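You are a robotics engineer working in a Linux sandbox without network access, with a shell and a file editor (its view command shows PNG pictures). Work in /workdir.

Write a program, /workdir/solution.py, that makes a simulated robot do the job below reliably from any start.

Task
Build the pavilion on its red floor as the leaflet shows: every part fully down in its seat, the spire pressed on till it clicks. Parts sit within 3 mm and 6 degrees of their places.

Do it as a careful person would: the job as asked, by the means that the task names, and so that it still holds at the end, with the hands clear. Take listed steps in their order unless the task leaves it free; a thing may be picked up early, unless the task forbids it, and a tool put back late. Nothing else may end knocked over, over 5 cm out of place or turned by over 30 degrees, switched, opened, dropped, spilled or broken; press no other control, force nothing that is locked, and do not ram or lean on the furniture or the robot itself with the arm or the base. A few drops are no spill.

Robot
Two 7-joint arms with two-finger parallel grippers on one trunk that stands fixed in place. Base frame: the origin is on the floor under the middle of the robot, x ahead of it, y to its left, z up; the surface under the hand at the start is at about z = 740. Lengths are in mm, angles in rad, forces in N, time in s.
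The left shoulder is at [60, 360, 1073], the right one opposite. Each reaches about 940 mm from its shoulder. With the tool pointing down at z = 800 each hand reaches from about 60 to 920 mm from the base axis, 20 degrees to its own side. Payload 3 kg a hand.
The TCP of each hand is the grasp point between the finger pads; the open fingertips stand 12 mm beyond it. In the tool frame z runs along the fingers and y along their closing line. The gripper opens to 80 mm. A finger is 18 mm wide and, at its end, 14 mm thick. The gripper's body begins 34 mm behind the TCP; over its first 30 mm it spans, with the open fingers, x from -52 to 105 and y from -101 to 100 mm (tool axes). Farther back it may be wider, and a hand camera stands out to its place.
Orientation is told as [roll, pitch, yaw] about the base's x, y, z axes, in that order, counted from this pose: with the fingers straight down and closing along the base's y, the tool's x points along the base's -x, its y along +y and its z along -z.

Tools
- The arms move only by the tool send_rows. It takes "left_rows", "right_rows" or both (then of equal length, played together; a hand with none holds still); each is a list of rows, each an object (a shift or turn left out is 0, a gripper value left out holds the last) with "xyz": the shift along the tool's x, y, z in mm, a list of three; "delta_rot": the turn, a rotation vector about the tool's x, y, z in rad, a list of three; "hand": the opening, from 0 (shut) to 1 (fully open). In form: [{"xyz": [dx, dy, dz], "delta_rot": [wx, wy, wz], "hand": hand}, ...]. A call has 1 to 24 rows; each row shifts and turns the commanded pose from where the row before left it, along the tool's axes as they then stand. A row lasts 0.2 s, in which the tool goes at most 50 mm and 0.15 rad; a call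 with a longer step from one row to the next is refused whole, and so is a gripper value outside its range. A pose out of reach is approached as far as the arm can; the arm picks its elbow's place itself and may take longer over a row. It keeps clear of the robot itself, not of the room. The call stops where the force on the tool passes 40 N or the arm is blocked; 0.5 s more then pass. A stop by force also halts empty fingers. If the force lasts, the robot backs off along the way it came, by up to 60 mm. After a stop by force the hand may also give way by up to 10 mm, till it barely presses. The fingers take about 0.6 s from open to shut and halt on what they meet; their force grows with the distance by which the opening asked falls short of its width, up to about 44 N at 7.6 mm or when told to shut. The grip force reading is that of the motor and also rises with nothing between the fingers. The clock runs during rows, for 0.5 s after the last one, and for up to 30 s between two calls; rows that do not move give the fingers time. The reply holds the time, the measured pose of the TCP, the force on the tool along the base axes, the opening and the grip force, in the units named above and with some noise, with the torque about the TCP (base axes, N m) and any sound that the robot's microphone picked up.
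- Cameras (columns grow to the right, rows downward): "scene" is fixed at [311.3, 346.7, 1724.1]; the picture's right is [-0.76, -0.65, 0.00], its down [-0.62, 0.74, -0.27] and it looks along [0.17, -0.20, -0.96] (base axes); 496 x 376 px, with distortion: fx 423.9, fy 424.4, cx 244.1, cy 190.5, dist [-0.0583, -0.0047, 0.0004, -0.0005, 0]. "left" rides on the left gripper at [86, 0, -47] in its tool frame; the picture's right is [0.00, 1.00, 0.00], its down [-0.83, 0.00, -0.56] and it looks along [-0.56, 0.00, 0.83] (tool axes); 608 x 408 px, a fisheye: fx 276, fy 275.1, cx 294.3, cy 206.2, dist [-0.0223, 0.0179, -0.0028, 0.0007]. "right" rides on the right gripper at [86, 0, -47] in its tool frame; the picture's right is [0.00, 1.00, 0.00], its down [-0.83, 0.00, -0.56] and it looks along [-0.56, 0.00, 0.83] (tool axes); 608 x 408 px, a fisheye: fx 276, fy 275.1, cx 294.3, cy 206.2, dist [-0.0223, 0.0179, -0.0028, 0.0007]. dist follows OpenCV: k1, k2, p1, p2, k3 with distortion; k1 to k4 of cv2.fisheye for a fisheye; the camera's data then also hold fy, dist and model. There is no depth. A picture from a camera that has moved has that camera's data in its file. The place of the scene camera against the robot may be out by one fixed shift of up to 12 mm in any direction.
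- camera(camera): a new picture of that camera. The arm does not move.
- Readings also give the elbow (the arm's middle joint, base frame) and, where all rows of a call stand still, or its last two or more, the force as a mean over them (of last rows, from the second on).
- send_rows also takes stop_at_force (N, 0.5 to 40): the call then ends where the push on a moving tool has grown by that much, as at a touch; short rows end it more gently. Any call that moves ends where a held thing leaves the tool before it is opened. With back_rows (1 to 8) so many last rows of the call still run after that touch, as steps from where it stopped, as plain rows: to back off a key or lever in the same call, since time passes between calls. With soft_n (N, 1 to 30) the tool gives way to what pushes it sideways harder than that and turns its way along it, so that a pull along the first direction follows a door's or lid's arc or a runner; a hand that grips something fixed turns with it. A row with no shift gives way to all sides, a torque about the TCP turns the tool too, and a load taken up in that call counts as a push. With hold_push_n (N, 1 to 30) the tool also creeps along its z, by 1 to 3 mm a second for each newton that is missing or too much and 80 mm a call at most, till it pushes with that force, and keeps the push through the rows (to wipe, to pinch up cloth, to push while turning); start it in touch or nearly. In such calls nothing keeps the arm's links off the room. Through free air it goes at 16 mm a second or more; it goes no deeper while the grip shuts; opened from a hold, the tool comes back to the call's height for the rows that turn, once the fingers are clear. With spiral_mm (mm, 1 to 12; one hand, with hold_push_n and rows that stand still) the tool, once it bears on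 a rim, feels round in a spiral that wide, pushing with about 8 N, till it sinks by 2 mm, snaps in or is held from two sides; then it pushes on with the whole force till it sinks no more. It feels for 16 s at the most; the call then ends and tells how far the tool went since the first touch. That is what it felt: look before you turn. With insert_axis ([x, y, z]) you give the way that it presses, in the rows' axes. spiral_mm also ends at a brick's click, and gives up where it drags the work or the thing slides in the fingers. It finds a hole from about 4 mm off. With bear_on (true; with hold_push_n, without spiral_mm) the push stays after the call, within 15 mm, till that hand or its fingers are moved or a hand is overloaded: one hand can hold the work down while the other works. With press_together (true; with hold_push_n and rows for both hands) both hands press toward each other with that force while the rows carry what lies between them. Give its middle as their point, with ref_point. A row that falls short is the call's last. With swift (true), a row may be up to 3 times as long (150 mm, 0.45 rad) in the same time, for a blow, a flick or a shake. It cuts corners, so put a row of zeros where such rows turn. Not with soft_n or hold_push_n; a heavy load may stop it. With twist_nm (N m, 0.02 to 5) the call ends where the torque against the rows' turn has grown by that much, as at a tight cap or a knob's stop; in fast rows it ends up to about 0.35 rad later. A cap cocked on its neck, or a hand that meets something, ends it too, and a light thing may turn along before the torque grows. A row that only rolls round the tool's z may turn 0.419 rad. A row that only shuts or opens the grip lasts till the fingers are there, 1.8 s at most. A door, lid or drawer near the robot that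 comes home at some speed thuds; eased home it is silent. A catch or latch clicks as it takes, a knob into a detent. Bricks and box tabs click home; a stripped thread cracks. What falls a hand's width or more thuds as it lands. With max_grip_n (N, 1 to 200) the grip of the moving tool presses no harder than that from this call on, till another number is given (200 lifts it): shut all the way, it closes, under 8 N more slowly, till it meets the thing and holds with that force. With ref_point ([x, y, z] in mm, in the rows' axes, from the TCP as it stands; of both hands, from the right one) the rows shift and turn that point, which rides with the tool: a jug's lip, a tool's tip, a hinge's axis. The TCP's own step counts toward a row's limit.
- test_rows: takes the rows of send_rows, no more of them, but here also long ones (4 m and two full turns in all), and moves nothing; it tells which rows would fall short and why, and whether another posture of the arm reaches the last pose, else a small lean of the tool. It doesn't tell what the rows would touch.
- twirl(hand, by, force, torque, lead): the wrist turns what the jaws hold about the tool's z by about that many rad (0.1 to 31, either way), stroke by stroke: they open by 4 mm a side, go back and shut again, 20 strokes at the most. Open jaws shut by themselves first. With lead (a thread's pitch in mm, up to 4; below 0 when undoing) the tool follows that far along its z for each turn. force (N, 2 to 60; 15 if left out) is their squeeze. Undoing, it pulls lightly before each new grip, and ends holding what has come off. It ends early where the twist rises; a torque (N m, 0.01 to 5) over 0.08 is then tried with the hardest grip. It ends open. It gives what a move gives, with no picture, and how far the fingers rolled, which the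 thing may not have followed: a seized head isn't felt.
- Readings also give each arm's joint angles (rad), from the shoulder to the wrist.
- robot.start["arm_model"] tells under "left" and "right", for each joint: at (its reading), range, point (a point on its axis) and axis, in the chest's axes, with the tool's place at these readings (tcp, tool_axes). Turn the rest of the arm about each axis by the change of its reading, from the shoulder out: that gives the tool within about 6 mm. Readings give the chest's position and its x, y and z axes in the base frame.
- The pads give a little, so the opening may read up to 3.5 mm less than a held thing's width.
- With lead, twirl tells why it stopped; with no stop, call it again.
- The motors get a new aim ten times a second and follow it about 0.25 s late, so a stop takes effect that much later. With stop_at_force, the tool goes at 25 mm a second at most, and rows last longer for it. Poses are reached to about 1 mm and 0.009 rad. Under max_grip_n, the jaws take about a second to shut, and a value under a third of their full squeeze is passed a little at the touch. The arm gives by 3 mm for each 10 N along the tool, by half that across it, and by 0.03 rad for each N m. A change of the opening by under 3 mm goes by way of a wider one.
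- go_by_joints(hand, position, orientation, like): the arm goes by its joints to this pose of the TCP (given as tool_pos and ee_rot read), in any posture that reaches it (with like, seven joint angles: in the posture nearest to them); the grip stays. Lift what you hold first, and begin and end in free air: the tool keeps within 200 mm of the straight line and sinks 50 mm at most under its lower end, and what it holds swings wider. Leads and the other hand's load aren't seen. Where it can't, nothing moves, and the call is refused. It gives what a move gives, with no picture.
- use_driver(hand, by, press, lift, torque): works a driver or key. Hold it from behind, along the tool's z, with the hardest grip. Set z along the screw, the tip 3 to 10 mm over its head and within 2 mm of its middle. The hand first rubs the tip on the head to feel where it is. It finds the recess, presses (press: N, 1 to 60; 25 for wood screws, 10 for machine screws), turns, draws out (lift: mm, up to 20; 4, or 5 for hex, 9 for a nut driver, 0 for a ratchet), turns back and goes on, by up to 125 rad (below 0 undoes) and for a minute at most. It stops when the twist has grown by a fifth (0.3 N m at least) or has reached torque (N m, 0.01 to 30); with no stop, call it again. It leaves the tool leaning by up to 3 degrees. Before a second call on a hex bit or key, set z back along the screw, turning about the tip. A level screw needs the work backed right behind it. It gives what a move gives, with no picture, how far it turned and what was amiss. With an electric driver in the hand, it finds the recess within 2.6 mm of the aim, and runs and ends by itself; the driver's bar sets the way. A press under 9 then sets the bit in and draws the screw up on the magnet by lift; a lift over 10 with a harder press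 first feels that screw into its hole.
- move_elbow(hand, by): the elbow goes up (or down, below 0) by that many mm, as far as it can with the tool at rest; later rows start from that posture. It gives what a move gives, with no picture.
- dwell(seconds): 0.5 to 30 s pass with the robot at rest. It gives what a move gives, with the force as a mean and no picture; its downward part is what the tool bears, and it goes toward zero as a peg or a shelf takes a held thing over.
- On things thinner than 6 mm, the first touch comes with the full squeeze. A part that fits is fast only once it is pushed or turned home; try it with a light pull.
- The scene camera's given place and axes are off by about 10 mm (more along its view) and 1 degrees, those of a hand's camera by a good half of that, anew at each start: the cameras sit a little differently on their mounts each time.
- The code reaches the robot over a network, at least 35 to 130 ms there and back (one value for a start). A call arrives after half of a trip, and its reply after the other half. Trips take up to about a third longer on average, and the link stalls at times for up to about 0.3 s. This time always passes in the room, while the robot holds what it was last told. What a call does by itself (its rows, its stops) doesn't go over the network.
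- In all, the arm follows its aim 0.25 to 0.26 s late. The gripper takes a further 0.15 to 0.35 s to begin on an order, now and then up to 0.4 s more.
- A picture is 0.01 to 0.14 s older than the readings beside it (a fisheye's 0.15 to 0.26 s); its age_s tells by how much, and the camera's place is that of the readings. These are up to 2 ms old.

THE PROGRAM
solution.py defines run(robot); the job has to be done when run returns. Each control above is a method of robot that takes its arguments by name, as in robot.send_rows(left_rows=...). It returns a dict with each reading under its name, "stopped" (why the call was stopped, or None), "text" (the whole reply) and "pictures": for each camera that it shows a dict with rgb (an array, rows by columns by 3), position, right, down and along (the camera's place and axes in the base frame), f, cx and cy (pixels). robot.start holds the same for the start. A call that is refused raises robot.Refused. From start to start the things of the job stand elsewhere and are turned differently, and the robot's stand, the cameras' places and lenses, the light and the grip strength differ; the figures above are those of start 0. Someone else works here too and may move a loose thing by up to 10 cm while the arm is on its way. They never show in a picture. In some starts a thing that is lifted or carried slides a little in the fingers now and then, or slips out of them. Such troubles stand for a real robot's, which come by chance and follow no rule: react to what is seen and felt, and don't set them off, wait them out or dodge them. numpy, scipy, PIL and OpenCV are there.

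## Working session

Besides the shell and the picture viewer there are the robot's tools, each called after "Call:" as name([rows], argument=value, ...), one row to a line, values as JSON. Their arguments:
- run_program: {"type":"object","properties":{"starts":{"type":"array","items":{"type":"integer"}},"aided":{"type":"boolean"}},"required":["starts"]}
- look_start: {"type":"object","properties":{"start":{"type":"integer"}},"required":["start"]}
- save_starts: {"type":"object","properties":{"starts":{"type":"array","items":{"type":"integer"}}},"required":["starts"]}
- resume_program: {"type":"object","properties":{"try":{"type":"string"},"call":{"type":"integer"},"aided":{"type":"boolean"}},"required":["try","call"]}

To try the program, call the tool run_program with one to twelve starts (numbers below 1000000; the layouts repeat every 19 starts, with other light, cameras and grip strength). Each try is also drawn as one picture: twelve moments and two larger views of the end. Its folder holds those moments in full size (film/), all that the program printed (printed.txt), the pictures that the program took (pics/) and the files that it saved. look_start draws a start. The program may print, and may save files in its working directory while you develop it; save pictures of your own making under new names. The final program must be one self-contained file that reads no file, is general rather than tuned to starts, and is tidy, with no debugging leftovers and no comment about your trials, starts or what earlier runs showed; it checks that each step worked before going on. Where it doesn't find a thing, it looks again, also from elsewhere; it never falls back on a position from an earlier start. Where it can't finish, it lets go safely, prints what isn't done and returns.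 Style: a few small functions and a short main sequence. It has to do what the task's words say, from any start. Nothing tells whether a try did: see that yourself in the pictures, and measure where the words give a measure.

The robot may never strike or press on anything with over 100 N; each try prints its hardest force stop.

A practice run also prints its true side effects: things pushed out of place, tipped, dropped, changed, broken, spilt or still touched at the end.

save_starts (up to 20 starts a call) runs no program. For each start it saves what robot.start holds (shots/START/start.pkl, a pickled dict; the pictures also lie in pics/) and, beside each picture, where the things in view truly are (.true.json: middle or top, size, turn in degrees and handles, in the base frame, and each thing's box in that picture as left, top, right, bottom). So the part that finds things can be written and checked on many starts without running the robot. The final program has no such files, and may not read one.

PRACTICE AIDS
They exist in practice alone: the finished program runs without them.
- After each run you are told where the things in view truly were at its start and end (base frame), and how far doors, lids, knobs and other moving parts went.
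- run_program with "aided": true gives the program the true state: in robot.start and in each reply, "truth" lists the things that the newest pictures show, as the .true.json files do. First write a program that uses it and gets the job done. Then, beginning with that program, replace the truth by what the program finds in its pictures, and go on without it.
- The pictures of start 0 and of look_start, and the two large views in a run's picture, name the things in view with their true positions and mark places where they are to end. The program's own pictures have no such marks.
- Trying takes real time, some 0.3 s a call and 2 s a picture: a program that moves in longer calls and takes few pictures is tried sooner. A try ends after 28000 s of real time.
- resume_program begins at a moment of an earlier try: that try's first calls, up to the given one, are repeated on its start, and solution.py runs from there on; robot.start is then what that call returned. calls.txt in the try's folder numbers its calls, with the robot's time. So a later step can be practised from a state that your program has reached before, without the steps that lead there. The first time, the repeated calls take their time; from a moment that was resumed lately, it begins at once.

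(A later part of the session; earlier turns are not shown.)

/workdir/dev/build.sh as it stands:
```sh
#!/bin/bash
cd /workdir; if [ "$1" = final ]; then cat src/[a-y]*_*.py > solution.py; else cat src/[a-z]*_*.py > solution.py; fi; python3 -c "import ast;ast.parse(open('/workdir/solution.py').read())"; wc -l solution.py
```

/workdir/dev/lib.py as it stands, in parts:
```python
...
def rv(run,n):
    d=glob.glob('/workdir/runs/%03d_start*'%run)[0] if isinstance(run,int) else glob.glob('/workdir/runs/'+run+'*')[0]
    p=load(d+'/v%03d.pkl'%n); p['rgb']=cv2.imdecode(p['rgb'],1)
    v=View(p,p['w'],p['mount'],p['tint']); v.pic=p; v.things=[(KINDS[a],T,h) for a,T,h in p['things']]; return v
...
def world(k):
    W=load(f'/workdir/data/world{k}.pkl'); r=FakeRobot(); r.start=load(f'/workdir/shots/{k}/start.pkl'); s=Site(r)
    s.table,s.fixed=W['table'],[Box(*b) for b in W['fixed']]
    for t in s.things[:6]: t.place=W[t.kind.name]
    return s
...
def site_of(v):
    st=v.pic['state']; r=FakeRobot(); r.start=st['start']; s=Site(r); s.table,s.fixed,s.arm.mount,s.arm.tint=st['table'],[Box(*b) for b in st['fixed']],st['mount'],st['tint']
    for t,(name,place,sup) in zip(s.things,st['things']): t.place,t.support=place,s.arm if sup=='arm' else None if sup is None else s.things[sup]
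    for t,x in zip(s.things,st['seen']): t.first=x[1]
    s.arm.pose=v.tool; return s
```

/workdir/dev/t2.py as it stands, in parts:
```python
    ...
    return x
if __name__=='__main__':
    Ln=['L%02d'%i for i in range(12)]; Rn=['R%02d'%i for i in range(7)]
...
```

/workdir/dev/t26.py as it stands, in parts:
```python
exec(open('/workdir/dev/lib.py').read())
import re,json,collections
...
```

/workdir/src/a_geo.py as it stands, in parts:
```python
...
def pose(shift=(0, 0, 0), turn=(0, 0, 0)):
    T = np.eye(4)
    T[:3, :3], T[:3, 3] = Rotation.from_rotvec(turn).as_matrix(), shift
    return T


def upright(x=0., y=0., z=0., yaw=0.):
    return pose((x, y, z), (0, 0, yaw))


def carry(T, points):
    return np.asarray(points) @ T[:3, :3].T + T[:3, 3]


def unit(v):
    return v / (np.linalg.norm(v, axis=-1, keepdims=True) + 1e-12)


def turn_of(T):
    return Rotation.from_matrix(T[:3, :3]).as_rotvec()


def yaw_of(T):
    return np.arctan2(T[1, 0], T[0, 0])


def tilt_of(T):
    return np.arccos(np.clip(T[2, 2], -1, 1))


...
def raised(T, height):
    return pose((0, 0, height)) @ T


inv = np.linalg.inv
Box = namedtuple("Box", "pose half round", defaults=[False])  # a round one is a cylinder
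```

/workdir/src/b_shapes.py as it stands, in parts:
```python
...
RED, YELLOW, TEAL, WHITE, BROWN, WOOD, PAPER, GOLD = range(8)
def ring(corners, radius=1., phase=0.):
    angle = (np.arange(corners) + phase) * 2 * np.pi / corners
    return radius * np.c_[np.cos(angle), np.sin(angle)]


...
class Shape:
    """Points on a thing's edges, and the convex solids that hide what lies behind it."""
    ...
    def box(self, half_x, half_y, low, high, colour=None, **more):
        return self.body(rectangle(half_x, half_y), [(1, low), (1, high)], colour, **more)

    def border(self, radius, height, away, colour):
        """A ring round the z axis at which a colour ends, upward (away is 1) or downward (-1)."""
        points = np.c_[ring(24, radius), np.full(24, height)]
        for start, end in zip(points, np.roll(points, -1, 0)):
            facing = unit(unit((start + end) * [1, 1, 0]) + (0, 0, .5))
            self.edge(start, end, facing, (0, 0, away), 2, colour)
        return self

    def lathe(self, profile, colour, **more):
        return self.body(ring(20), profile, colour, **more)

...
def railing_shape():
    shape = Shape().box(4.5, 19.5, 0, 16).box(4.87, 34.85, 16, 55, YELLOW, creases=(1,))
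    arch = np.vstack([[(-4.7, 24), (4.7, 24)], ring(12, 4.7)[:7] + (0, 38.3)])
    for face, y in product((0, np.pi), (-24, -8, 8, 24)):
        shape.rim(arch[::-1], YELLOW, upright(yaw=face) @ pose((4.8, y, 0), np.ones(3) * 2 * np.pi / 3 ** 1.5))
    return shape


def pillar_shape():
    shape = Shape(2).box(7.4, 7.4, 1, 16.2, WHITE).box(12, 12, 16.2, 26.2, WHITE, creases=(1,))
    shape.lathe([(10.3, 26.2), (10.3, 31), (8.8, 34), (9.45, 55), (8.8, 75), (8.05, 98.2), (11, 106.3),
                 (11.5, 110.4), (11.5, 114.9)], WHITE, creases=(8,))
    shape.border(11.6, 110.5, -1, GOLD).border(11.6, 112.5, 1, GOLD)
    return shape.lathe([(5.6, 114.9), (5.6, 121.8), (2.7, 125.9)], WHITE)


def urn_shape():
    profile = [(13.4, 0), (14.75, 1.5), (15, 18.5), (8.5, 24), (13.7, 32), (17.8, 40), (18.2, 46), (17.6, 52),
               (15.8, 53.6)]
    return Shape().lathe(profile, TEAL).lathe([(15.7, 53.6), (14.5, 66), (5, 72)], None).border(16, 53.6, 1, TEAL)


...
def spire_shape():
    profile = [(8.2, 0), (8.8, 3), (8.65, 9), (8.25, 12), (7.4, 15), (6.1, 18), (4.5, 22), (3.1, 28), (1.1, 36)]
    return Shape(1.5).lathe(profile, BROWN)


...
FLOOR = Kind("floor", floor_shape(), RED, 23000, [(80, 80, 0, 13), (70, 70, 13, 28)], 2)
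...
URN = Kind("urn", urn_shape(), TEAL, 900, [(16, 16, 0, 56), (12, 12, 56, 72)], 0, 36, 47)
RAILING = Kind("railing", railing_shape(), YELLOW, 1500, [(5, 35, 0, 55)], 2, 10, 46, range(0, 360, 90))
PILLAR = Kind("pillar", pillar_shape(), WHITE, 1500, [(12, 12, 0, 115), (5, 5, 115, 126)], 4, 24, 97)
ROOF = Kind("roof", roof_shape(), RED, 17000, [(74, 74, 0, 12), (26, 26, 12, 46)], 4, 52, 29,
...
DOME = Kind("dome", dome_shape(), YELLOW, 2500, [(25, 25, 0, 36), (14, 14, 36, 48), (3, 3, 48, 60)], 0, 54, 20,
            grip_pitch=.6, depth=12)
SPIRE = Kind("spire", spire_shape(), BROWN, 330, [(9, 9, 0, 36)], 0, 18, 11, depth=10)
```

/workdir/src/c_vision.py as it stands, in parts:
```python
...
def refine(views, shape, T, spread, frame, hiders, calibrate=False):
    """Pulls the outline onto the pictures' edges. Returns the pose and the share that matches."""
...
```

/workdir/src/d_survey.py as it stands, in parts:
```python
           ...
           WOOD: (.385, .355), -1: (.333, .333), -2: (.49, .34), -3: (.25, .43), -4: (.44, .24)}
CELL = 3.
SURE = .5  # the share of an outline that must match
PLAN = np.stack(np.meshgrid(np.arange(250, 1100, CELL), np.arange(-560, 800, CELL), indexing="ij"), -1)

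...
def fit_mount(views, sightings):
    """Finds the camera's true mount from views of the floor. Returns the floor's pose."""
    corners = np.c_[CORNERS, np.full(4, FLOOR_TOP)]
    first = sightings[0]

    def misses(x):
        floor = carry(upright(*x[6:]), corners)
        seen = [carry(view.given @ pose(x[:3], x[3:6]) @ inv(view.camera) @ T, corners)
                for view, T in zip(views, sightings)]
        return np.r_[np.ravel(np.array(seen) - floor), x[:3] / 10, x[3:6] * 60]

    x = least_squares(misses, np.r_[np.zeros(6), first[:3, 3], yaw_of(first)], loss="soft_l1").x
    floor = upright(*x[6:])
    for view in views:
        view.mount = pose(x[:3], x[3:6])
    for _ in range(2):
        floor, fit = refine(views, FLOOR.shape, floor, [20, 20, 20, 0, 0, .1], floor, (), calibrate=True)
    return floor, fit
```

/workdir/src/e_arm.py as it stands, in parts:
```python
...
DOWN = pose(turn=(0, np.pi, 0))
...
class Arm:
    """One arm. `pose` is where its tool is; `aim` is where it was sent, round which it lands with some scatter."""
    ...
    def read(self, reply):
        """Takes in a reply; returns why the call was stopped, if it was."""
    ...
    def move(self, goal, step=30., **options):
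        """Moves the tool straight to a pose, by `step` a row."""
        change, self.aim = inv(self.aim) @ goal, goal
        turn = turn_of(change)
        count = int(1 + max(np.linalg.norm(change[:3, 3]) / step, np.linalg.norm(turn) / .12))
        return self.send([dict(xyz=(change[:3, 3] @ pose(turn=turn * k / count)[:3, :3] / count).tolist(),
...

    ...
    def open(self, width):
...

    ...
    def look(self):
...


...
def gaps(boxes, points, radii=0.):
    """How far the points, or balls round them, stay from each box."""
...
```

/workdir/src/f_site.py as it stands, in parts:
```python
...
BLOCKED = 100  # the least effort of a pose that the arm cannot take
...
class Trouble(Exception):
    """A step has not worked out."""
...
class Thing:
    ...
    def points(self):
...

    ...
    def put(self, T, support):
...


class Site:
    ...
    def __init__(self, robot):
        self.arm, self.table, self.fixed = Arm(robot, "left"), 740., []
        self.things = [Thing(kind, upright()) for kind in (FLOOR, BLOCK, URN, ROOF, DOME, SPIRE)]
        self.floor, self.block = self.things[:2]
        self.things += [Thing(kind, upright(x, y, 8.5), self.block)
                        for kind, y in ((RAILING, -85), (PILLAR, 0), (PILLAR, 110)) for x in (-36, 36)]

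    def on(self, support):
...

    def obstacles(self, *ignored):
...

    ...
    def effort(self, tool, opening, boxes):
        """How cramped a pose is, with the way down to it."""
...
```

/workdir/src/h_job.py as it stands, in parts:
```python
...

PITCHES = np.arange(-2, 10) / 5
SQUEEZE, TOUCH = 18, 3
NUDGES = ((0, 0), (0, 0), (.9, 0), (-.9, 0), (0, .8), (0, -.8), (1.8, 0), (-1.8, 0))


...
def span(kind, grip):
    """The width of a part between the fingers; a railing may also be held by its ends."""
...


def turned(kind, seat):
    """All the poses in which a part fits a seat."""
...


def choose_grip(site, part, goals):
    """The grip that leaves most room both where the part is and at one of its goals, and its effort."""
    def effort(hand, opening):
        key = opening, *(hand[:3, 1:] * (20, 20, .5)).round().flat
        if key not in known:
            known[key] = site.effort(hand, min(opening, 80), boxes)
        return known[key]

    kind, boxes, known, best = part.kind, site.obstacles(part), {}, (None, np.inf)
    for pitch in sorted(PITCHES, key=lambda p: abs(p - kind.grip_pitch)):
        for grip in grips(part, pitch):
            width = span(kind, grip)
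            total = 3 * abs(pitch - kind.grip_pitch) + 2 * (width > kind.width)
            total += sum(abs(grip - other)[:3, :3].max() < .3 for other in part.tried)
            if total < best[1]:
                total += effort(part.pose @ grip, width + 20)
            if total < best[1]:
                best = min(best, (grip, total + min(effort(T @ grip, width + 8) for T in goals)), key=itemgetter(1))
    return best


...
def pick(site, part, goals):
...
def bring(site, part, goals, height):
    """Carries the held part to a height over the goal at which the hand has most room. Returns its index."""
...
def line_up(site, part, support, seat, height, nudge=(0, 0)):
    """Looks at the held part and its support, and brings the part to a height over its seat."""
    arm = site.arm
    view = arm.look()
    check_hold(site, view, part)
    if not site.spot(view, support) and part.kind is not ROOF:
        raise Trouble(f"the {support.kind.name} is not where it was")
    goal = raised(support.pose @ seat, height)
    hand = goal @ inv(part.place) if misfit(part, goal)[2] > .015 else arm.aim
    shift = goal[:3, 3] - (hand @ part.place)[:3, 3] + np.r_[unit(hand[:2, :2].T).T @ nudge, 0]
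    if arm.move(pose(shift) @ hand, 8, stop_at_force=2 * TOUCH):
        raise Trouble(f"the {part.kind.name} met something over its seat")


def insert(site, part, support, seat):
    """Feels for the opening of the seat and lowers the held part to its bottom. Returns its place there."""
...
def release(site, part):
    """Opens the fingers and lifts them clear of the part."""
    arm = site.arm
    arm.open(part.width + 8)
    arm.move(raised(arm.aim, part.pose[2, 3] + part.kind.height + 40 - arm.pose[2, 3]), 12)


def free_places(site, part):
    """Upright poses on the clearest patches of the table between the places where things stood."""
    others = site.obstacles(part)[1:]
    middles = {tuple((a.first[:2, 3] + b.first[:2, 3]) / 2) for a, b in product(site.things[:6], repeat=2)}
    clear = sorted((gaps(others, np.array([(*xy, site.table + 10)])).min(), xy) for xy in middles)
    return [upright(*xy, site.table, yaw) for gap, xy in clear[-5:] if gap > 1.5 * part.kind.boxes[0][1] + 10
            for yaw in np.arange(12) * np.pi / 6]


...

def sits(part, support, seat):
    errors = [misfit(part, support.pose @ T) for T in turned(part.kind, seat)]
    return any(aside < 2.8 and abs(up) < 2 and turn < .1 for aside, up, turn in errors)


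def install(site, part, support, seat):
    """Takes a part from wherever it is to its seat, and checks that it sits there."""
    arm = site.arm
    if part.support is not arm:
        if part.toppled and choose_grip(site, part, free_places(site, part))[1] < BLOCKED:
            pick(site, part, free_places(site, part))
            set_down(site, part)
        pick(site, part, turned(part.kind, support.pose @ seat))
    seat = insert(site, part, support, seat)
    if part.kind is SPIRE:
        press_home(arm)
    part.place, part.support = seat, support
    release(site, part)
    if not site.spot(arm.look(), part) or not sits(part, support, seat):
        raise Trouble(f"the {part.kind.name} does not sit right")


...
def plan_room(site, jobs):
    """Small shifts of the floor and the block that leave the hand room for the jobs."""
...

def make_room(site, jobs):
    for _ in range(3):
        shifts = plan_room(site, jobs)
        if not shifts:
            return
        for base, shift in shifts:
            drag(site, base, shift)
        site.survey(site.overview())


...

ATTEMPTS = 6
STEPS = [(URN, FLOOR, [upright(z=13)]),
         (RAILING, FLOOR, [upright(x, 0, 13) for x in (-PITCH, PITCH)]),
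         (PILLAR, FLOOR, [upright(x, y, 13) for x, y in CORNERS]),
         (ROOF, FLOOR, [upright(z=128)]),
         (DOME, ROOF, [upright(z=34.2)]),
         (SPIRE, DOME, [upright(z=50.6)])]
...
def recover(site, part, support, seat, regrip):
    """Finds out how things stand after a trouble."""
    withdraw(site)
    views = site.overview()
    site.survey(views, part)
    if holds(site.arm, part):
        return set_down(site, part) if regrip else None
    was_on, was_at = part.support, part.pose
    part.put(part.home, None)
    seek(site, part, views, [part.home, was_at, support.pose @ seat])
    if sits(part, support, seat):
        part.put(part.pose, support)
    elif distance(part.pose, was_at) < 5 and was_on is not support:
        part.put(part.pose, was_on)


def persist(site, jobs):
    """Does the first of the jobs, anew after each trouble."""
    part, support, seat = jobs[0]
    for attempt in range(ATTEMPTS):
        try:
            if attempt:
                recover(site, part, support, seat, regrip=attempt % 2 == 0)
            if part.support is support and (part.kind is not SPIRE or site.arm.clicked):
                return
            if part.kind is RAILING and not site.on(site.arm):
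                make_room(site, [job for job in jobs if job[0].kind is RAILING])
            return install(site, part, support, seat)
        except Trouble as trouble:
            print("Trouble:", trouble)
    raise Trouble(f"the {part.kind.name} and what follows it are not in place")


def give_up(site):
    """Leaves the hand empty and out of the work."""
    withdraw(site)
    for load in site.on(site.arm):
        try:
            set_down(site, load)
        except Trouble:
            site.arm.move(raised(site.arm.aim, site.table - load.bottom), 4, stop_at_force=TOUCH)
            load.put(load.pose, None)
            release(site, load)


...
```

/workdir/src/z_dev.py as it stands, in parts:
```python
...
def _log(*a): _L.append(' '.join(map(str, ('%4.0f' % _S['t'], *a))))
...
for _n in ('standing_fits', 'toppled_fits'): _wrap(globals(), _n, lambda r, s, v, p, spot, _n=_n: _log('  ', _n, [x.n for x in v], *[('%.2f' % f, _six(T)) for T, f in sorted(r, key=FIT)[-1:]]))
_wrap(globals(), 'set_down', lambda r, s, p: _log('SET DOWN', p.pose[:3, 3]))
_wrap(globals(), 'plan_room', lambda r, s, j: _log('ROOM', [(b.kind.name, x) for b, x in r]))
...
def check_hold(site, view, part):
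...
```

```bash
cd /workdir && cat > dev/ed.py <<'EOF'
def sub(f,a,b):
    f='/workdir/src/'+f if '/' not in f else f
    s=open(f).read(); assert s.count(a)==1,(f,s.count(a),a); open(f,'w').write(s.replace(a,b))
def between(f,a,b,new):
    f='/workdir/src/'+f; s=open(f).read(); i=s.index(a); j=s.index(b,i); open(f,'w').write(s[:i]+new+s[j:])
EOF
python3 - <<'EOF'
exec(open('/workdir/dev/ed.py').read())
B='b_shapes.py'
sub(B,'box(4.5, 19.5, 0, 16).box(4.87, 34.85, 16, 55,','box(4.5, 19.5, 0, 17).box(4.87, 34.85, 17, 56,')
sub(B,'[(-4.7, 24), (4.7, 24)], ring(12, 4.7)[:7] + (0, 38.3)]','[(-4.7, 25), (4.7, 25)], ring(12, 4.7)[:7] + (0, 39.3)]')
between(B,'def pillar_shape','def urn_shape','''def pillar_shape():
    shape = Shape(2).box(7.4, 7.4, 1.7, 17, WHITE).box(12, 12, 17, 27, WHITE, creases=(1,))
    shape.lathe([(10.3, 27), (10.3, 31.8), (8.8, 34.8), (9.45, 56), (8.8, 76), (8.05, 99), (11, 107.1),
                 (11.5, 111.2), (11.5, 115.7)], WHITE, creases=(8,))
    shape.border(11.6, 111.3, -1, GOLD).border(11.6, 113.3, 1, GOLD)
    return shape.lathe([(5.6, 115.7), (5.6, 122.6), (2.7, 126.7)], WHITE)


''')
sub(B,'[(8.2, 0), (8.8, 3), (8.65, 9), (8.25, 12), (7.4, 15), (6.1, 18), (4.5, 22), (3.1, 28), (1.1, 36)]',
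      '[(8.2, .5), (8.8, 3.5), (8.65, 9.5), (8.25, 12.5), (7.4, 15.5), (6.1, 18.5), (4.5, 22.5), (3.1, 28.5),\n               (1.1, 36.5)]')
sub(B,'[(5, 35, 0, 55)], 2, 10, 46,','[(5, 35, 0, 56)], 2, 10, 47,')
sub(B,'4, 24, 97)','4, 24, 98)')
sub('f_site.py','upright(x, y, 8.5)','upright(x, y, 8)')
D='d_survey.py'
sub(D,'CELL = 3.\n','CELL = 3.\nTABLE = 740.  # its nominal height\n')
sub('f_site.py','Arm(robot, "left"), 740., []','Arm(robot, "left"), TABLE, []')
sub(D,'''    floor = upright(*x[6:])
    for view in views:
        view.mount = pose(x[:3], x[3:6])
    for _ in range(2):
        floor, fit = refine(views, FLOOR.shape, floor, [20, 20, 20, 0, 0, .1], floor, (), calibrate=True)
''','''    floor = upright(*x[6:])
    if abs(floor[2, 3] - TABLE) < 4:  # so small a difference is more likely the mount's than the table's
        floor[2, 3] = TABLE
    for view in views:
        view.mount = pose(x[:3], x[3:6])
    for _ in range(3):
        floor, fit = refine(views, FLOOR.shape, floor, [20, 20, 0, 0, 0, .1], floor, (), calibrate=True)
''')
H='h_job.py'
sub(H,'PITCHES = np.arange(-2, 10) / 5','PITCHES = np.arange(-10, 11) / 5')
sub(H,'''    shift = goal[:3, 3] - (hand @ part.place)[:3, 3] + np.r_[unit(hand[:2, :2].T).T @ nudge, 0]
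''','''    shift = (goal - hand @ part.place)[:3, 3] + nudge[0] * np.cross(hand[:3, 1], UP) + nudge[1] * hand[:3, 1]
''')
sub('a_geo.py','inv = np.linalg.inv\n','inv = np.linalg.inv\nUP = np.array([0, 0, 1])\n')
sub(H,'part.pose[2, 3] + part.kind.height + 40 - arm.pose[2, 3]','part.points[:, 2].max() + 40 - arm.pose[2, 3]')
between(H,'def free_places','def sits','''def free_places(site, part, tilt=0.):
    """Poses of a part, leaning by `tilt`, on clear patches of the table between the places where things stood."""
    def rank(xy):
        return -min(gaps(others, np.array([(*xy, site.table)])).min(), 110), np.linalg.norm(xy - part.pose[:2, 3])

    others, kind = site.obstacles(part)[1:], part.kind
    righting = unit(np.cross(UP, part.pose[:3, 2])) * (tilt - tilt_of(part.pose))
    lean = pose(turn=righting) @ pose(turn=turn_of(part.pose)) @ upright(z=-kind.height / 2)
    model = Thing(kind, raised(lean, site.table - min(Thing(kind, lean).bottom, lean[2, 3])))
    patches = {tuple((a.first + b.first)[:2, 3] / 2) for a, b in product(site.things[:6], repeat=2)}
    moves = [upright(*xy, 0, yaw) for xy in sorted(patches, key=rank)[:4] for yaw in np.arange(12) * np.pi / 6]
    return [move @ model.pose for move in moves if gaps(others, carry(move, model.points)).min() > 15]


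def set_down(site, part, places):
    """Puts the held part down at one of the places."""
    arm = site.arm
    place = places[bring(site, part, places, 40)]
    check_hold(site, arm.look(), part)
    arm.move(raised(place, 8) @ inv(part.place), 8, stop_at_force=2 * TOUCH)
    arm.move(raised(arm.aim, -20), 1.5, stop_at_force=TOUCH)
    part.home = pose((*(part.pose - place)[:2, 3], 0)) @ place
    part.put(part.home, None)
    release(site, part)


def next_goals(site, part, seats):
    """Where to take a part: to its seat, or first to a better stand or a roomier place on the table."""
    def first_within_reach():
        ways = [free_places(site, part), seats, free_places(site, part, LEAN)] if part.toppled else [seats]
        return next((goals for goals in ways if choose_grip(site, part, goals)[1] < BLOCKED), None)

    def will_do(T):
        place, part.place = part.place, part.place @ inv(part.pose) @ T
        goals, part.place = first_within_reach(), place
        return goals and choose_grip(site, part, [T])[1] < BLOCKED

    goals = first_within_reach()
    if not goals and choose_grip(site, part, [part.pose])[1] < BLOCKED:
        goals = next(([T] for T in free_places(site, part, tilt_of(part.pose))[::2] if will_do(T)), None)
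    return goals or seats


''')
sub(H,'SQUEEZE, TOUCH = 18, 3\n','SQUEEZE, TOUCH = 18, 3\nLEAN = .6  # from which a squat part drops back onto its foot\n')
sub(H,'''total + min(effort(T @ grip, width + 8) for T in goals)), key=itemgetter(1))''','''total + min((effort(T @ grip, width + 8) for T in goals), default=np.inf)),
                           key=itemgetter(1))''')
between(H,'    if part.support is not arm:\n        if part.toppled','    seat = insert(','''    if part.support is not arm:
        seats = turned(part.kind, support.pose @ seat)
        goals = next_goals(site, part, seats)
        pick(site, part, goals)
        if goals is not seats:
            return set_down(site, part, goals)
''')
sub(H,'"""Takes a part from wherever it is to its seat, and checks that it sits there."""','"""Takes a part to its seat and checks that it sits there; or takes it to where it can be gripped better."""')
sub(H,'return set_down(site, part) if regrip else None','return set_down(site, part, free_places(site, part)) if regrip else None')
sub(H,'            set_down(site, load)\n','            set_down(site, load, free_places(site, load))\n')
between(H,'def persist','def give_up','''def persist(site, jobs):
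    """Does the first of the jobs, anew after each trouble."""
    def done():
        return part.support is support and (part.kind is not SPIRE or site.arm.clicked)

    part, support, seat = jobs[0]
    for attempt in range(ATTEMPTS):
        try:
            if attempt:
                recover(site, part, support, seat, regrip=attempt % 2 == 0)
            if not done():
                make_room(site, [job for job in jobs if job[0].kind is RAILING is part.kind])
                install(site, part, support, seat)
            if done():
                return
        except Trouble as trouble:
            print("Trouble:", trouble)
    raise Trouble(f"the {part.kind.name} and what follows it are not in place")


''')
sub(H,'''def make_room(site, jobs):
    for _ in range(3):
        shifts = plan_room(site, jobs)
''','''def make_room(site, jobs):
    for _ in range(3):
        shifts = jobs and not site.on(site.arm) and plan_room(site, jobs)
''')
sub(H,'ATTEMPTS = 6','ATTEMPTS = 8')
sub('z_dev.py',"lambda r, s, p: _log('SET DOWN'","lambda r, s, p, *a: _log('SET DOWN'")
EOF
cat > dev/t27.py <<'EOF'
exec(open('/workdir/dev/lib.py').read())
def hp(T): return np.degrees(Rotation.from_matrix((T@DOWN)[:3,:3]).as_euler('xyz'))[::-1].round()
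def chain(s,p,sup,q):
    out=[]; t0=time.time()
    for _ in range(4):
        seats=turned(p.kind,sup.pose@q); goals=next_goals(s,p,seats); g,e=choose_grip(s,p,goals)
        if e>=BLOCKED: out.append('BLOCKED'); break
        G=min(goals,key=lambda T:s.effort(T@g,min(span(p.kind,g)+8,80),s.obstacles(p)))
        out.append('%s e%.1f pick%s put%s'%('SEAT' if goals is seats else 'table%s t%.0f'%(G[:2,3].round(),np.degrees(tilt_of(G))),e,hp(p.pose@g),hp(G@g)))
        if goals is seats: break
        p.put(G if tilt_of(G)>.7 else upright(*G[:2,3],s.table,yaw_of(G)),None)
    return ' -> '.join(out)+' %.0fs'%(time.time()-t0)
if __name__=='__main__':
  if sys.argv[1]=='real':
    s=site_of(rv('024_start25',124)); T=s.things
    T[5].put(pose((599.5,6.7,749.6),np.radians((-105.2,-63.1,-76.7))),None); print(chain(s,T[5],T[4],upright(z=50.6)))
  else:
    rng=np.random.default_rng(int(sys.argv[1]))
    for k in rng.permutation(19)[:int(sys.argv[2])]:
      for name,tilt in (('urn',87),('railing',90),('pillar',90),('dome',122),('spire',108)):
        s=world(k)
        for t in s.things: t.first=t.pose
        for kind,sk,seats in STEPS:
            sup=next(t for t in s.things if t.kind is sk); parts=sorted((t for t in s.things if t.kind is kind),key=lambda t:t.pose[1,3])
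            if kind.name==name:
                j=rng.integers(len(parts))
                for p,q in list(zip(parts,seats))[:j]: p.place,p.support=q,sup
                p,q=parts[j],seats[j]; break
            for p,q in zip(parts,seats): p.place,p.support=q,sup
        a,b=p.pose[:2,3],(sup.pose@q)[:2,3]
        for _ in range(500):
            xy=a+(b-a)*rng.random()+rng.normal(0,45,2); L=upright(*xy,0,rng.uniform(0,6.28))@pose(turn=(0,np.radians(tilt),0))
            p.put(L,None); p.put(raised(L,s.table-p.bottom),None)
            if gaps(s.obstacles(p)[1:],p.points).min()>2: break
        print(k,name,p.pose[:2,3].round(),'gap %.0f'%gaps(s.obstacles(p)[1:],p.points).min(),chain(s,p,sup,q),flush=True)
EOF
(python3 dev/t27.py real; timeout 500 python3 dev/t27.py 1 2) > /tmp/a.txt 2>&1 & timeout 550 python3 dev/t27.py 2 2 > /tmp/b.txt 2>&1; wait; cat /tmp/a.txt /tmp/b.txt
```

```text
table[658. -29.] t108 e6.8 pick[62.  5.  0.] put[62.  5.  0.] -> SEAT e8.0 pick[-118.  -16.   -0.] put[ -2.  88. 180.] 63s
1 urn [547. 251.] gap 7 table[460. 260.] t0 e4.1 pick[-35. -18.   0.] put[-155.   69.   -0.] -> SEAT e0.0 pick[25.  0.  0.] put[98. -0.  0.] 8s
1 railing [545. 318.] gap 5 table[445. 284.] t90 e8.1 pick[-58.  10.   0.] put[-58.  10.   0.] -> table[452. 273.] t34 e5.5 pick[-58.  33.  -0.] put[-58. -23.   0.] -> SEAT e0.8 pick[32. -0.  0.] put[-52.  -0.   0.] 29s
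1 pillar [739. 512.] gap 4 BLOCKED 22s
1 dome [604.  51.] gap 35 BLOCKED 20s
1 spire [646. 105.] gap 4 BLOCKED 27s
10 urn [469.  75.] gap 38 table[433.  58.] t0 e5.2 pick[-103.   -7.    0.] put[-163.   80.   -0.] -> SEAT e0.0 pick[2. 0. 0.] put[93. -0.  0.] 14s
10 railing [647. 110.] gap 5 table[422.  84.] t90 e7.7 pick[-67.  10.   0.] put[-67.  10.  -0.] -> table[433.  58.] t0 e6.8 pick[113. -21.   0.] put[-157.   69.    0.] -> SEAT e0.8 pick[-67.  -0.  -0.] put[18. -0.  0.] 13s
10 pillar [729. 358.] gap 13 BLOCKED 16s
10 dome [410. 227.] gap 69 table[511. -25.] t34 e3.8 pick[-38. -30.   0.] put[-68.  57.   0.] -> SEAT e0.6 pick[-113.   34.    0.] put[18. 34.  0.] 21s
10 spire [760.  98.] gap 10 BLOCKED 23s
6 urn [458. 256.] gap 66 table[445. 313.] t0 e5.0 pick[-28.  -7.   0.] put[-148.   80.    0.] -> SEAT e0.0 pick[17. -0.  0.] put[73. -0.  0.] 7s
6 railing [487. 335.] gap 14 table[459. 203.] t0 e7.1 pick[  1. -10.   0.] put[-179.   80.    0.] -> SEAT e0.8 pick[-89.  -0.   0.] put[178.  -0.   0.] 5s
6 pillar [732. 173.] gap 7 table[431. 226.] t34 e5.3 pick[-70.  10.  -0.] put[-40. -46.   0.] -> SEAT e0.0 pick[-70.  -0.   0.] put[-122.   -0.    0.] 17s
6 dome [528. 163.] gap 3 BLOCKED 20s
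6 spire [574.  59.] gap 25 table[682.  -9.] t108 e6.2 pick[-163.   39.    0.] put[-163.   39.    0.] -> SEAT e7.3 pick[ 17. -16.  -0.] put[ -2.  88. 180.] 58s
17 urn [593. 166.] gap 12 table[512. 123.] t0 e5.0 pick[68. -7.  0.] put[-82.  80.  -0.] -> SEAT e0.0 pick[53. -0.  0.] put[52. -0.  0.] 9s
17 railing [520. 367.] gap 4 BLOCKED 13s
17 pillar [735. 319.] gap 3 table[502.  47.] t34 e5.4 pick[ 6. -2.  0.] put[-54. -57.   0.] -> SEAT e0.0 pick[ 6. -0.  0.] put[172.  -0.   0.] 12s
17 dome [551. 180.] gap 30 BLOCKED 18s
17 spire [809. 186.] gap 26 BLOCKED 28s
```

```bash
cd /workdir && python3 - <<'EOF'
exec(open('/workdir/dev/ed.py').read())
H='h_job.py'
sub(H,'''        ways = [free_places(site, part), seats, free_places(site, part, LEAN)] if part.toppled else [seats]
''','''        ways = [free_places(site, part)] * int(part.toppled) + [seats]
        ways += [free_places(site, part, LEAN)] * int(part.toppled and part.kind is DOME)
''')
sub(H,'from which a squat part drops','from which the dome drops')
EOF
dev/build.sh
```

```text
1465 solution.py
```

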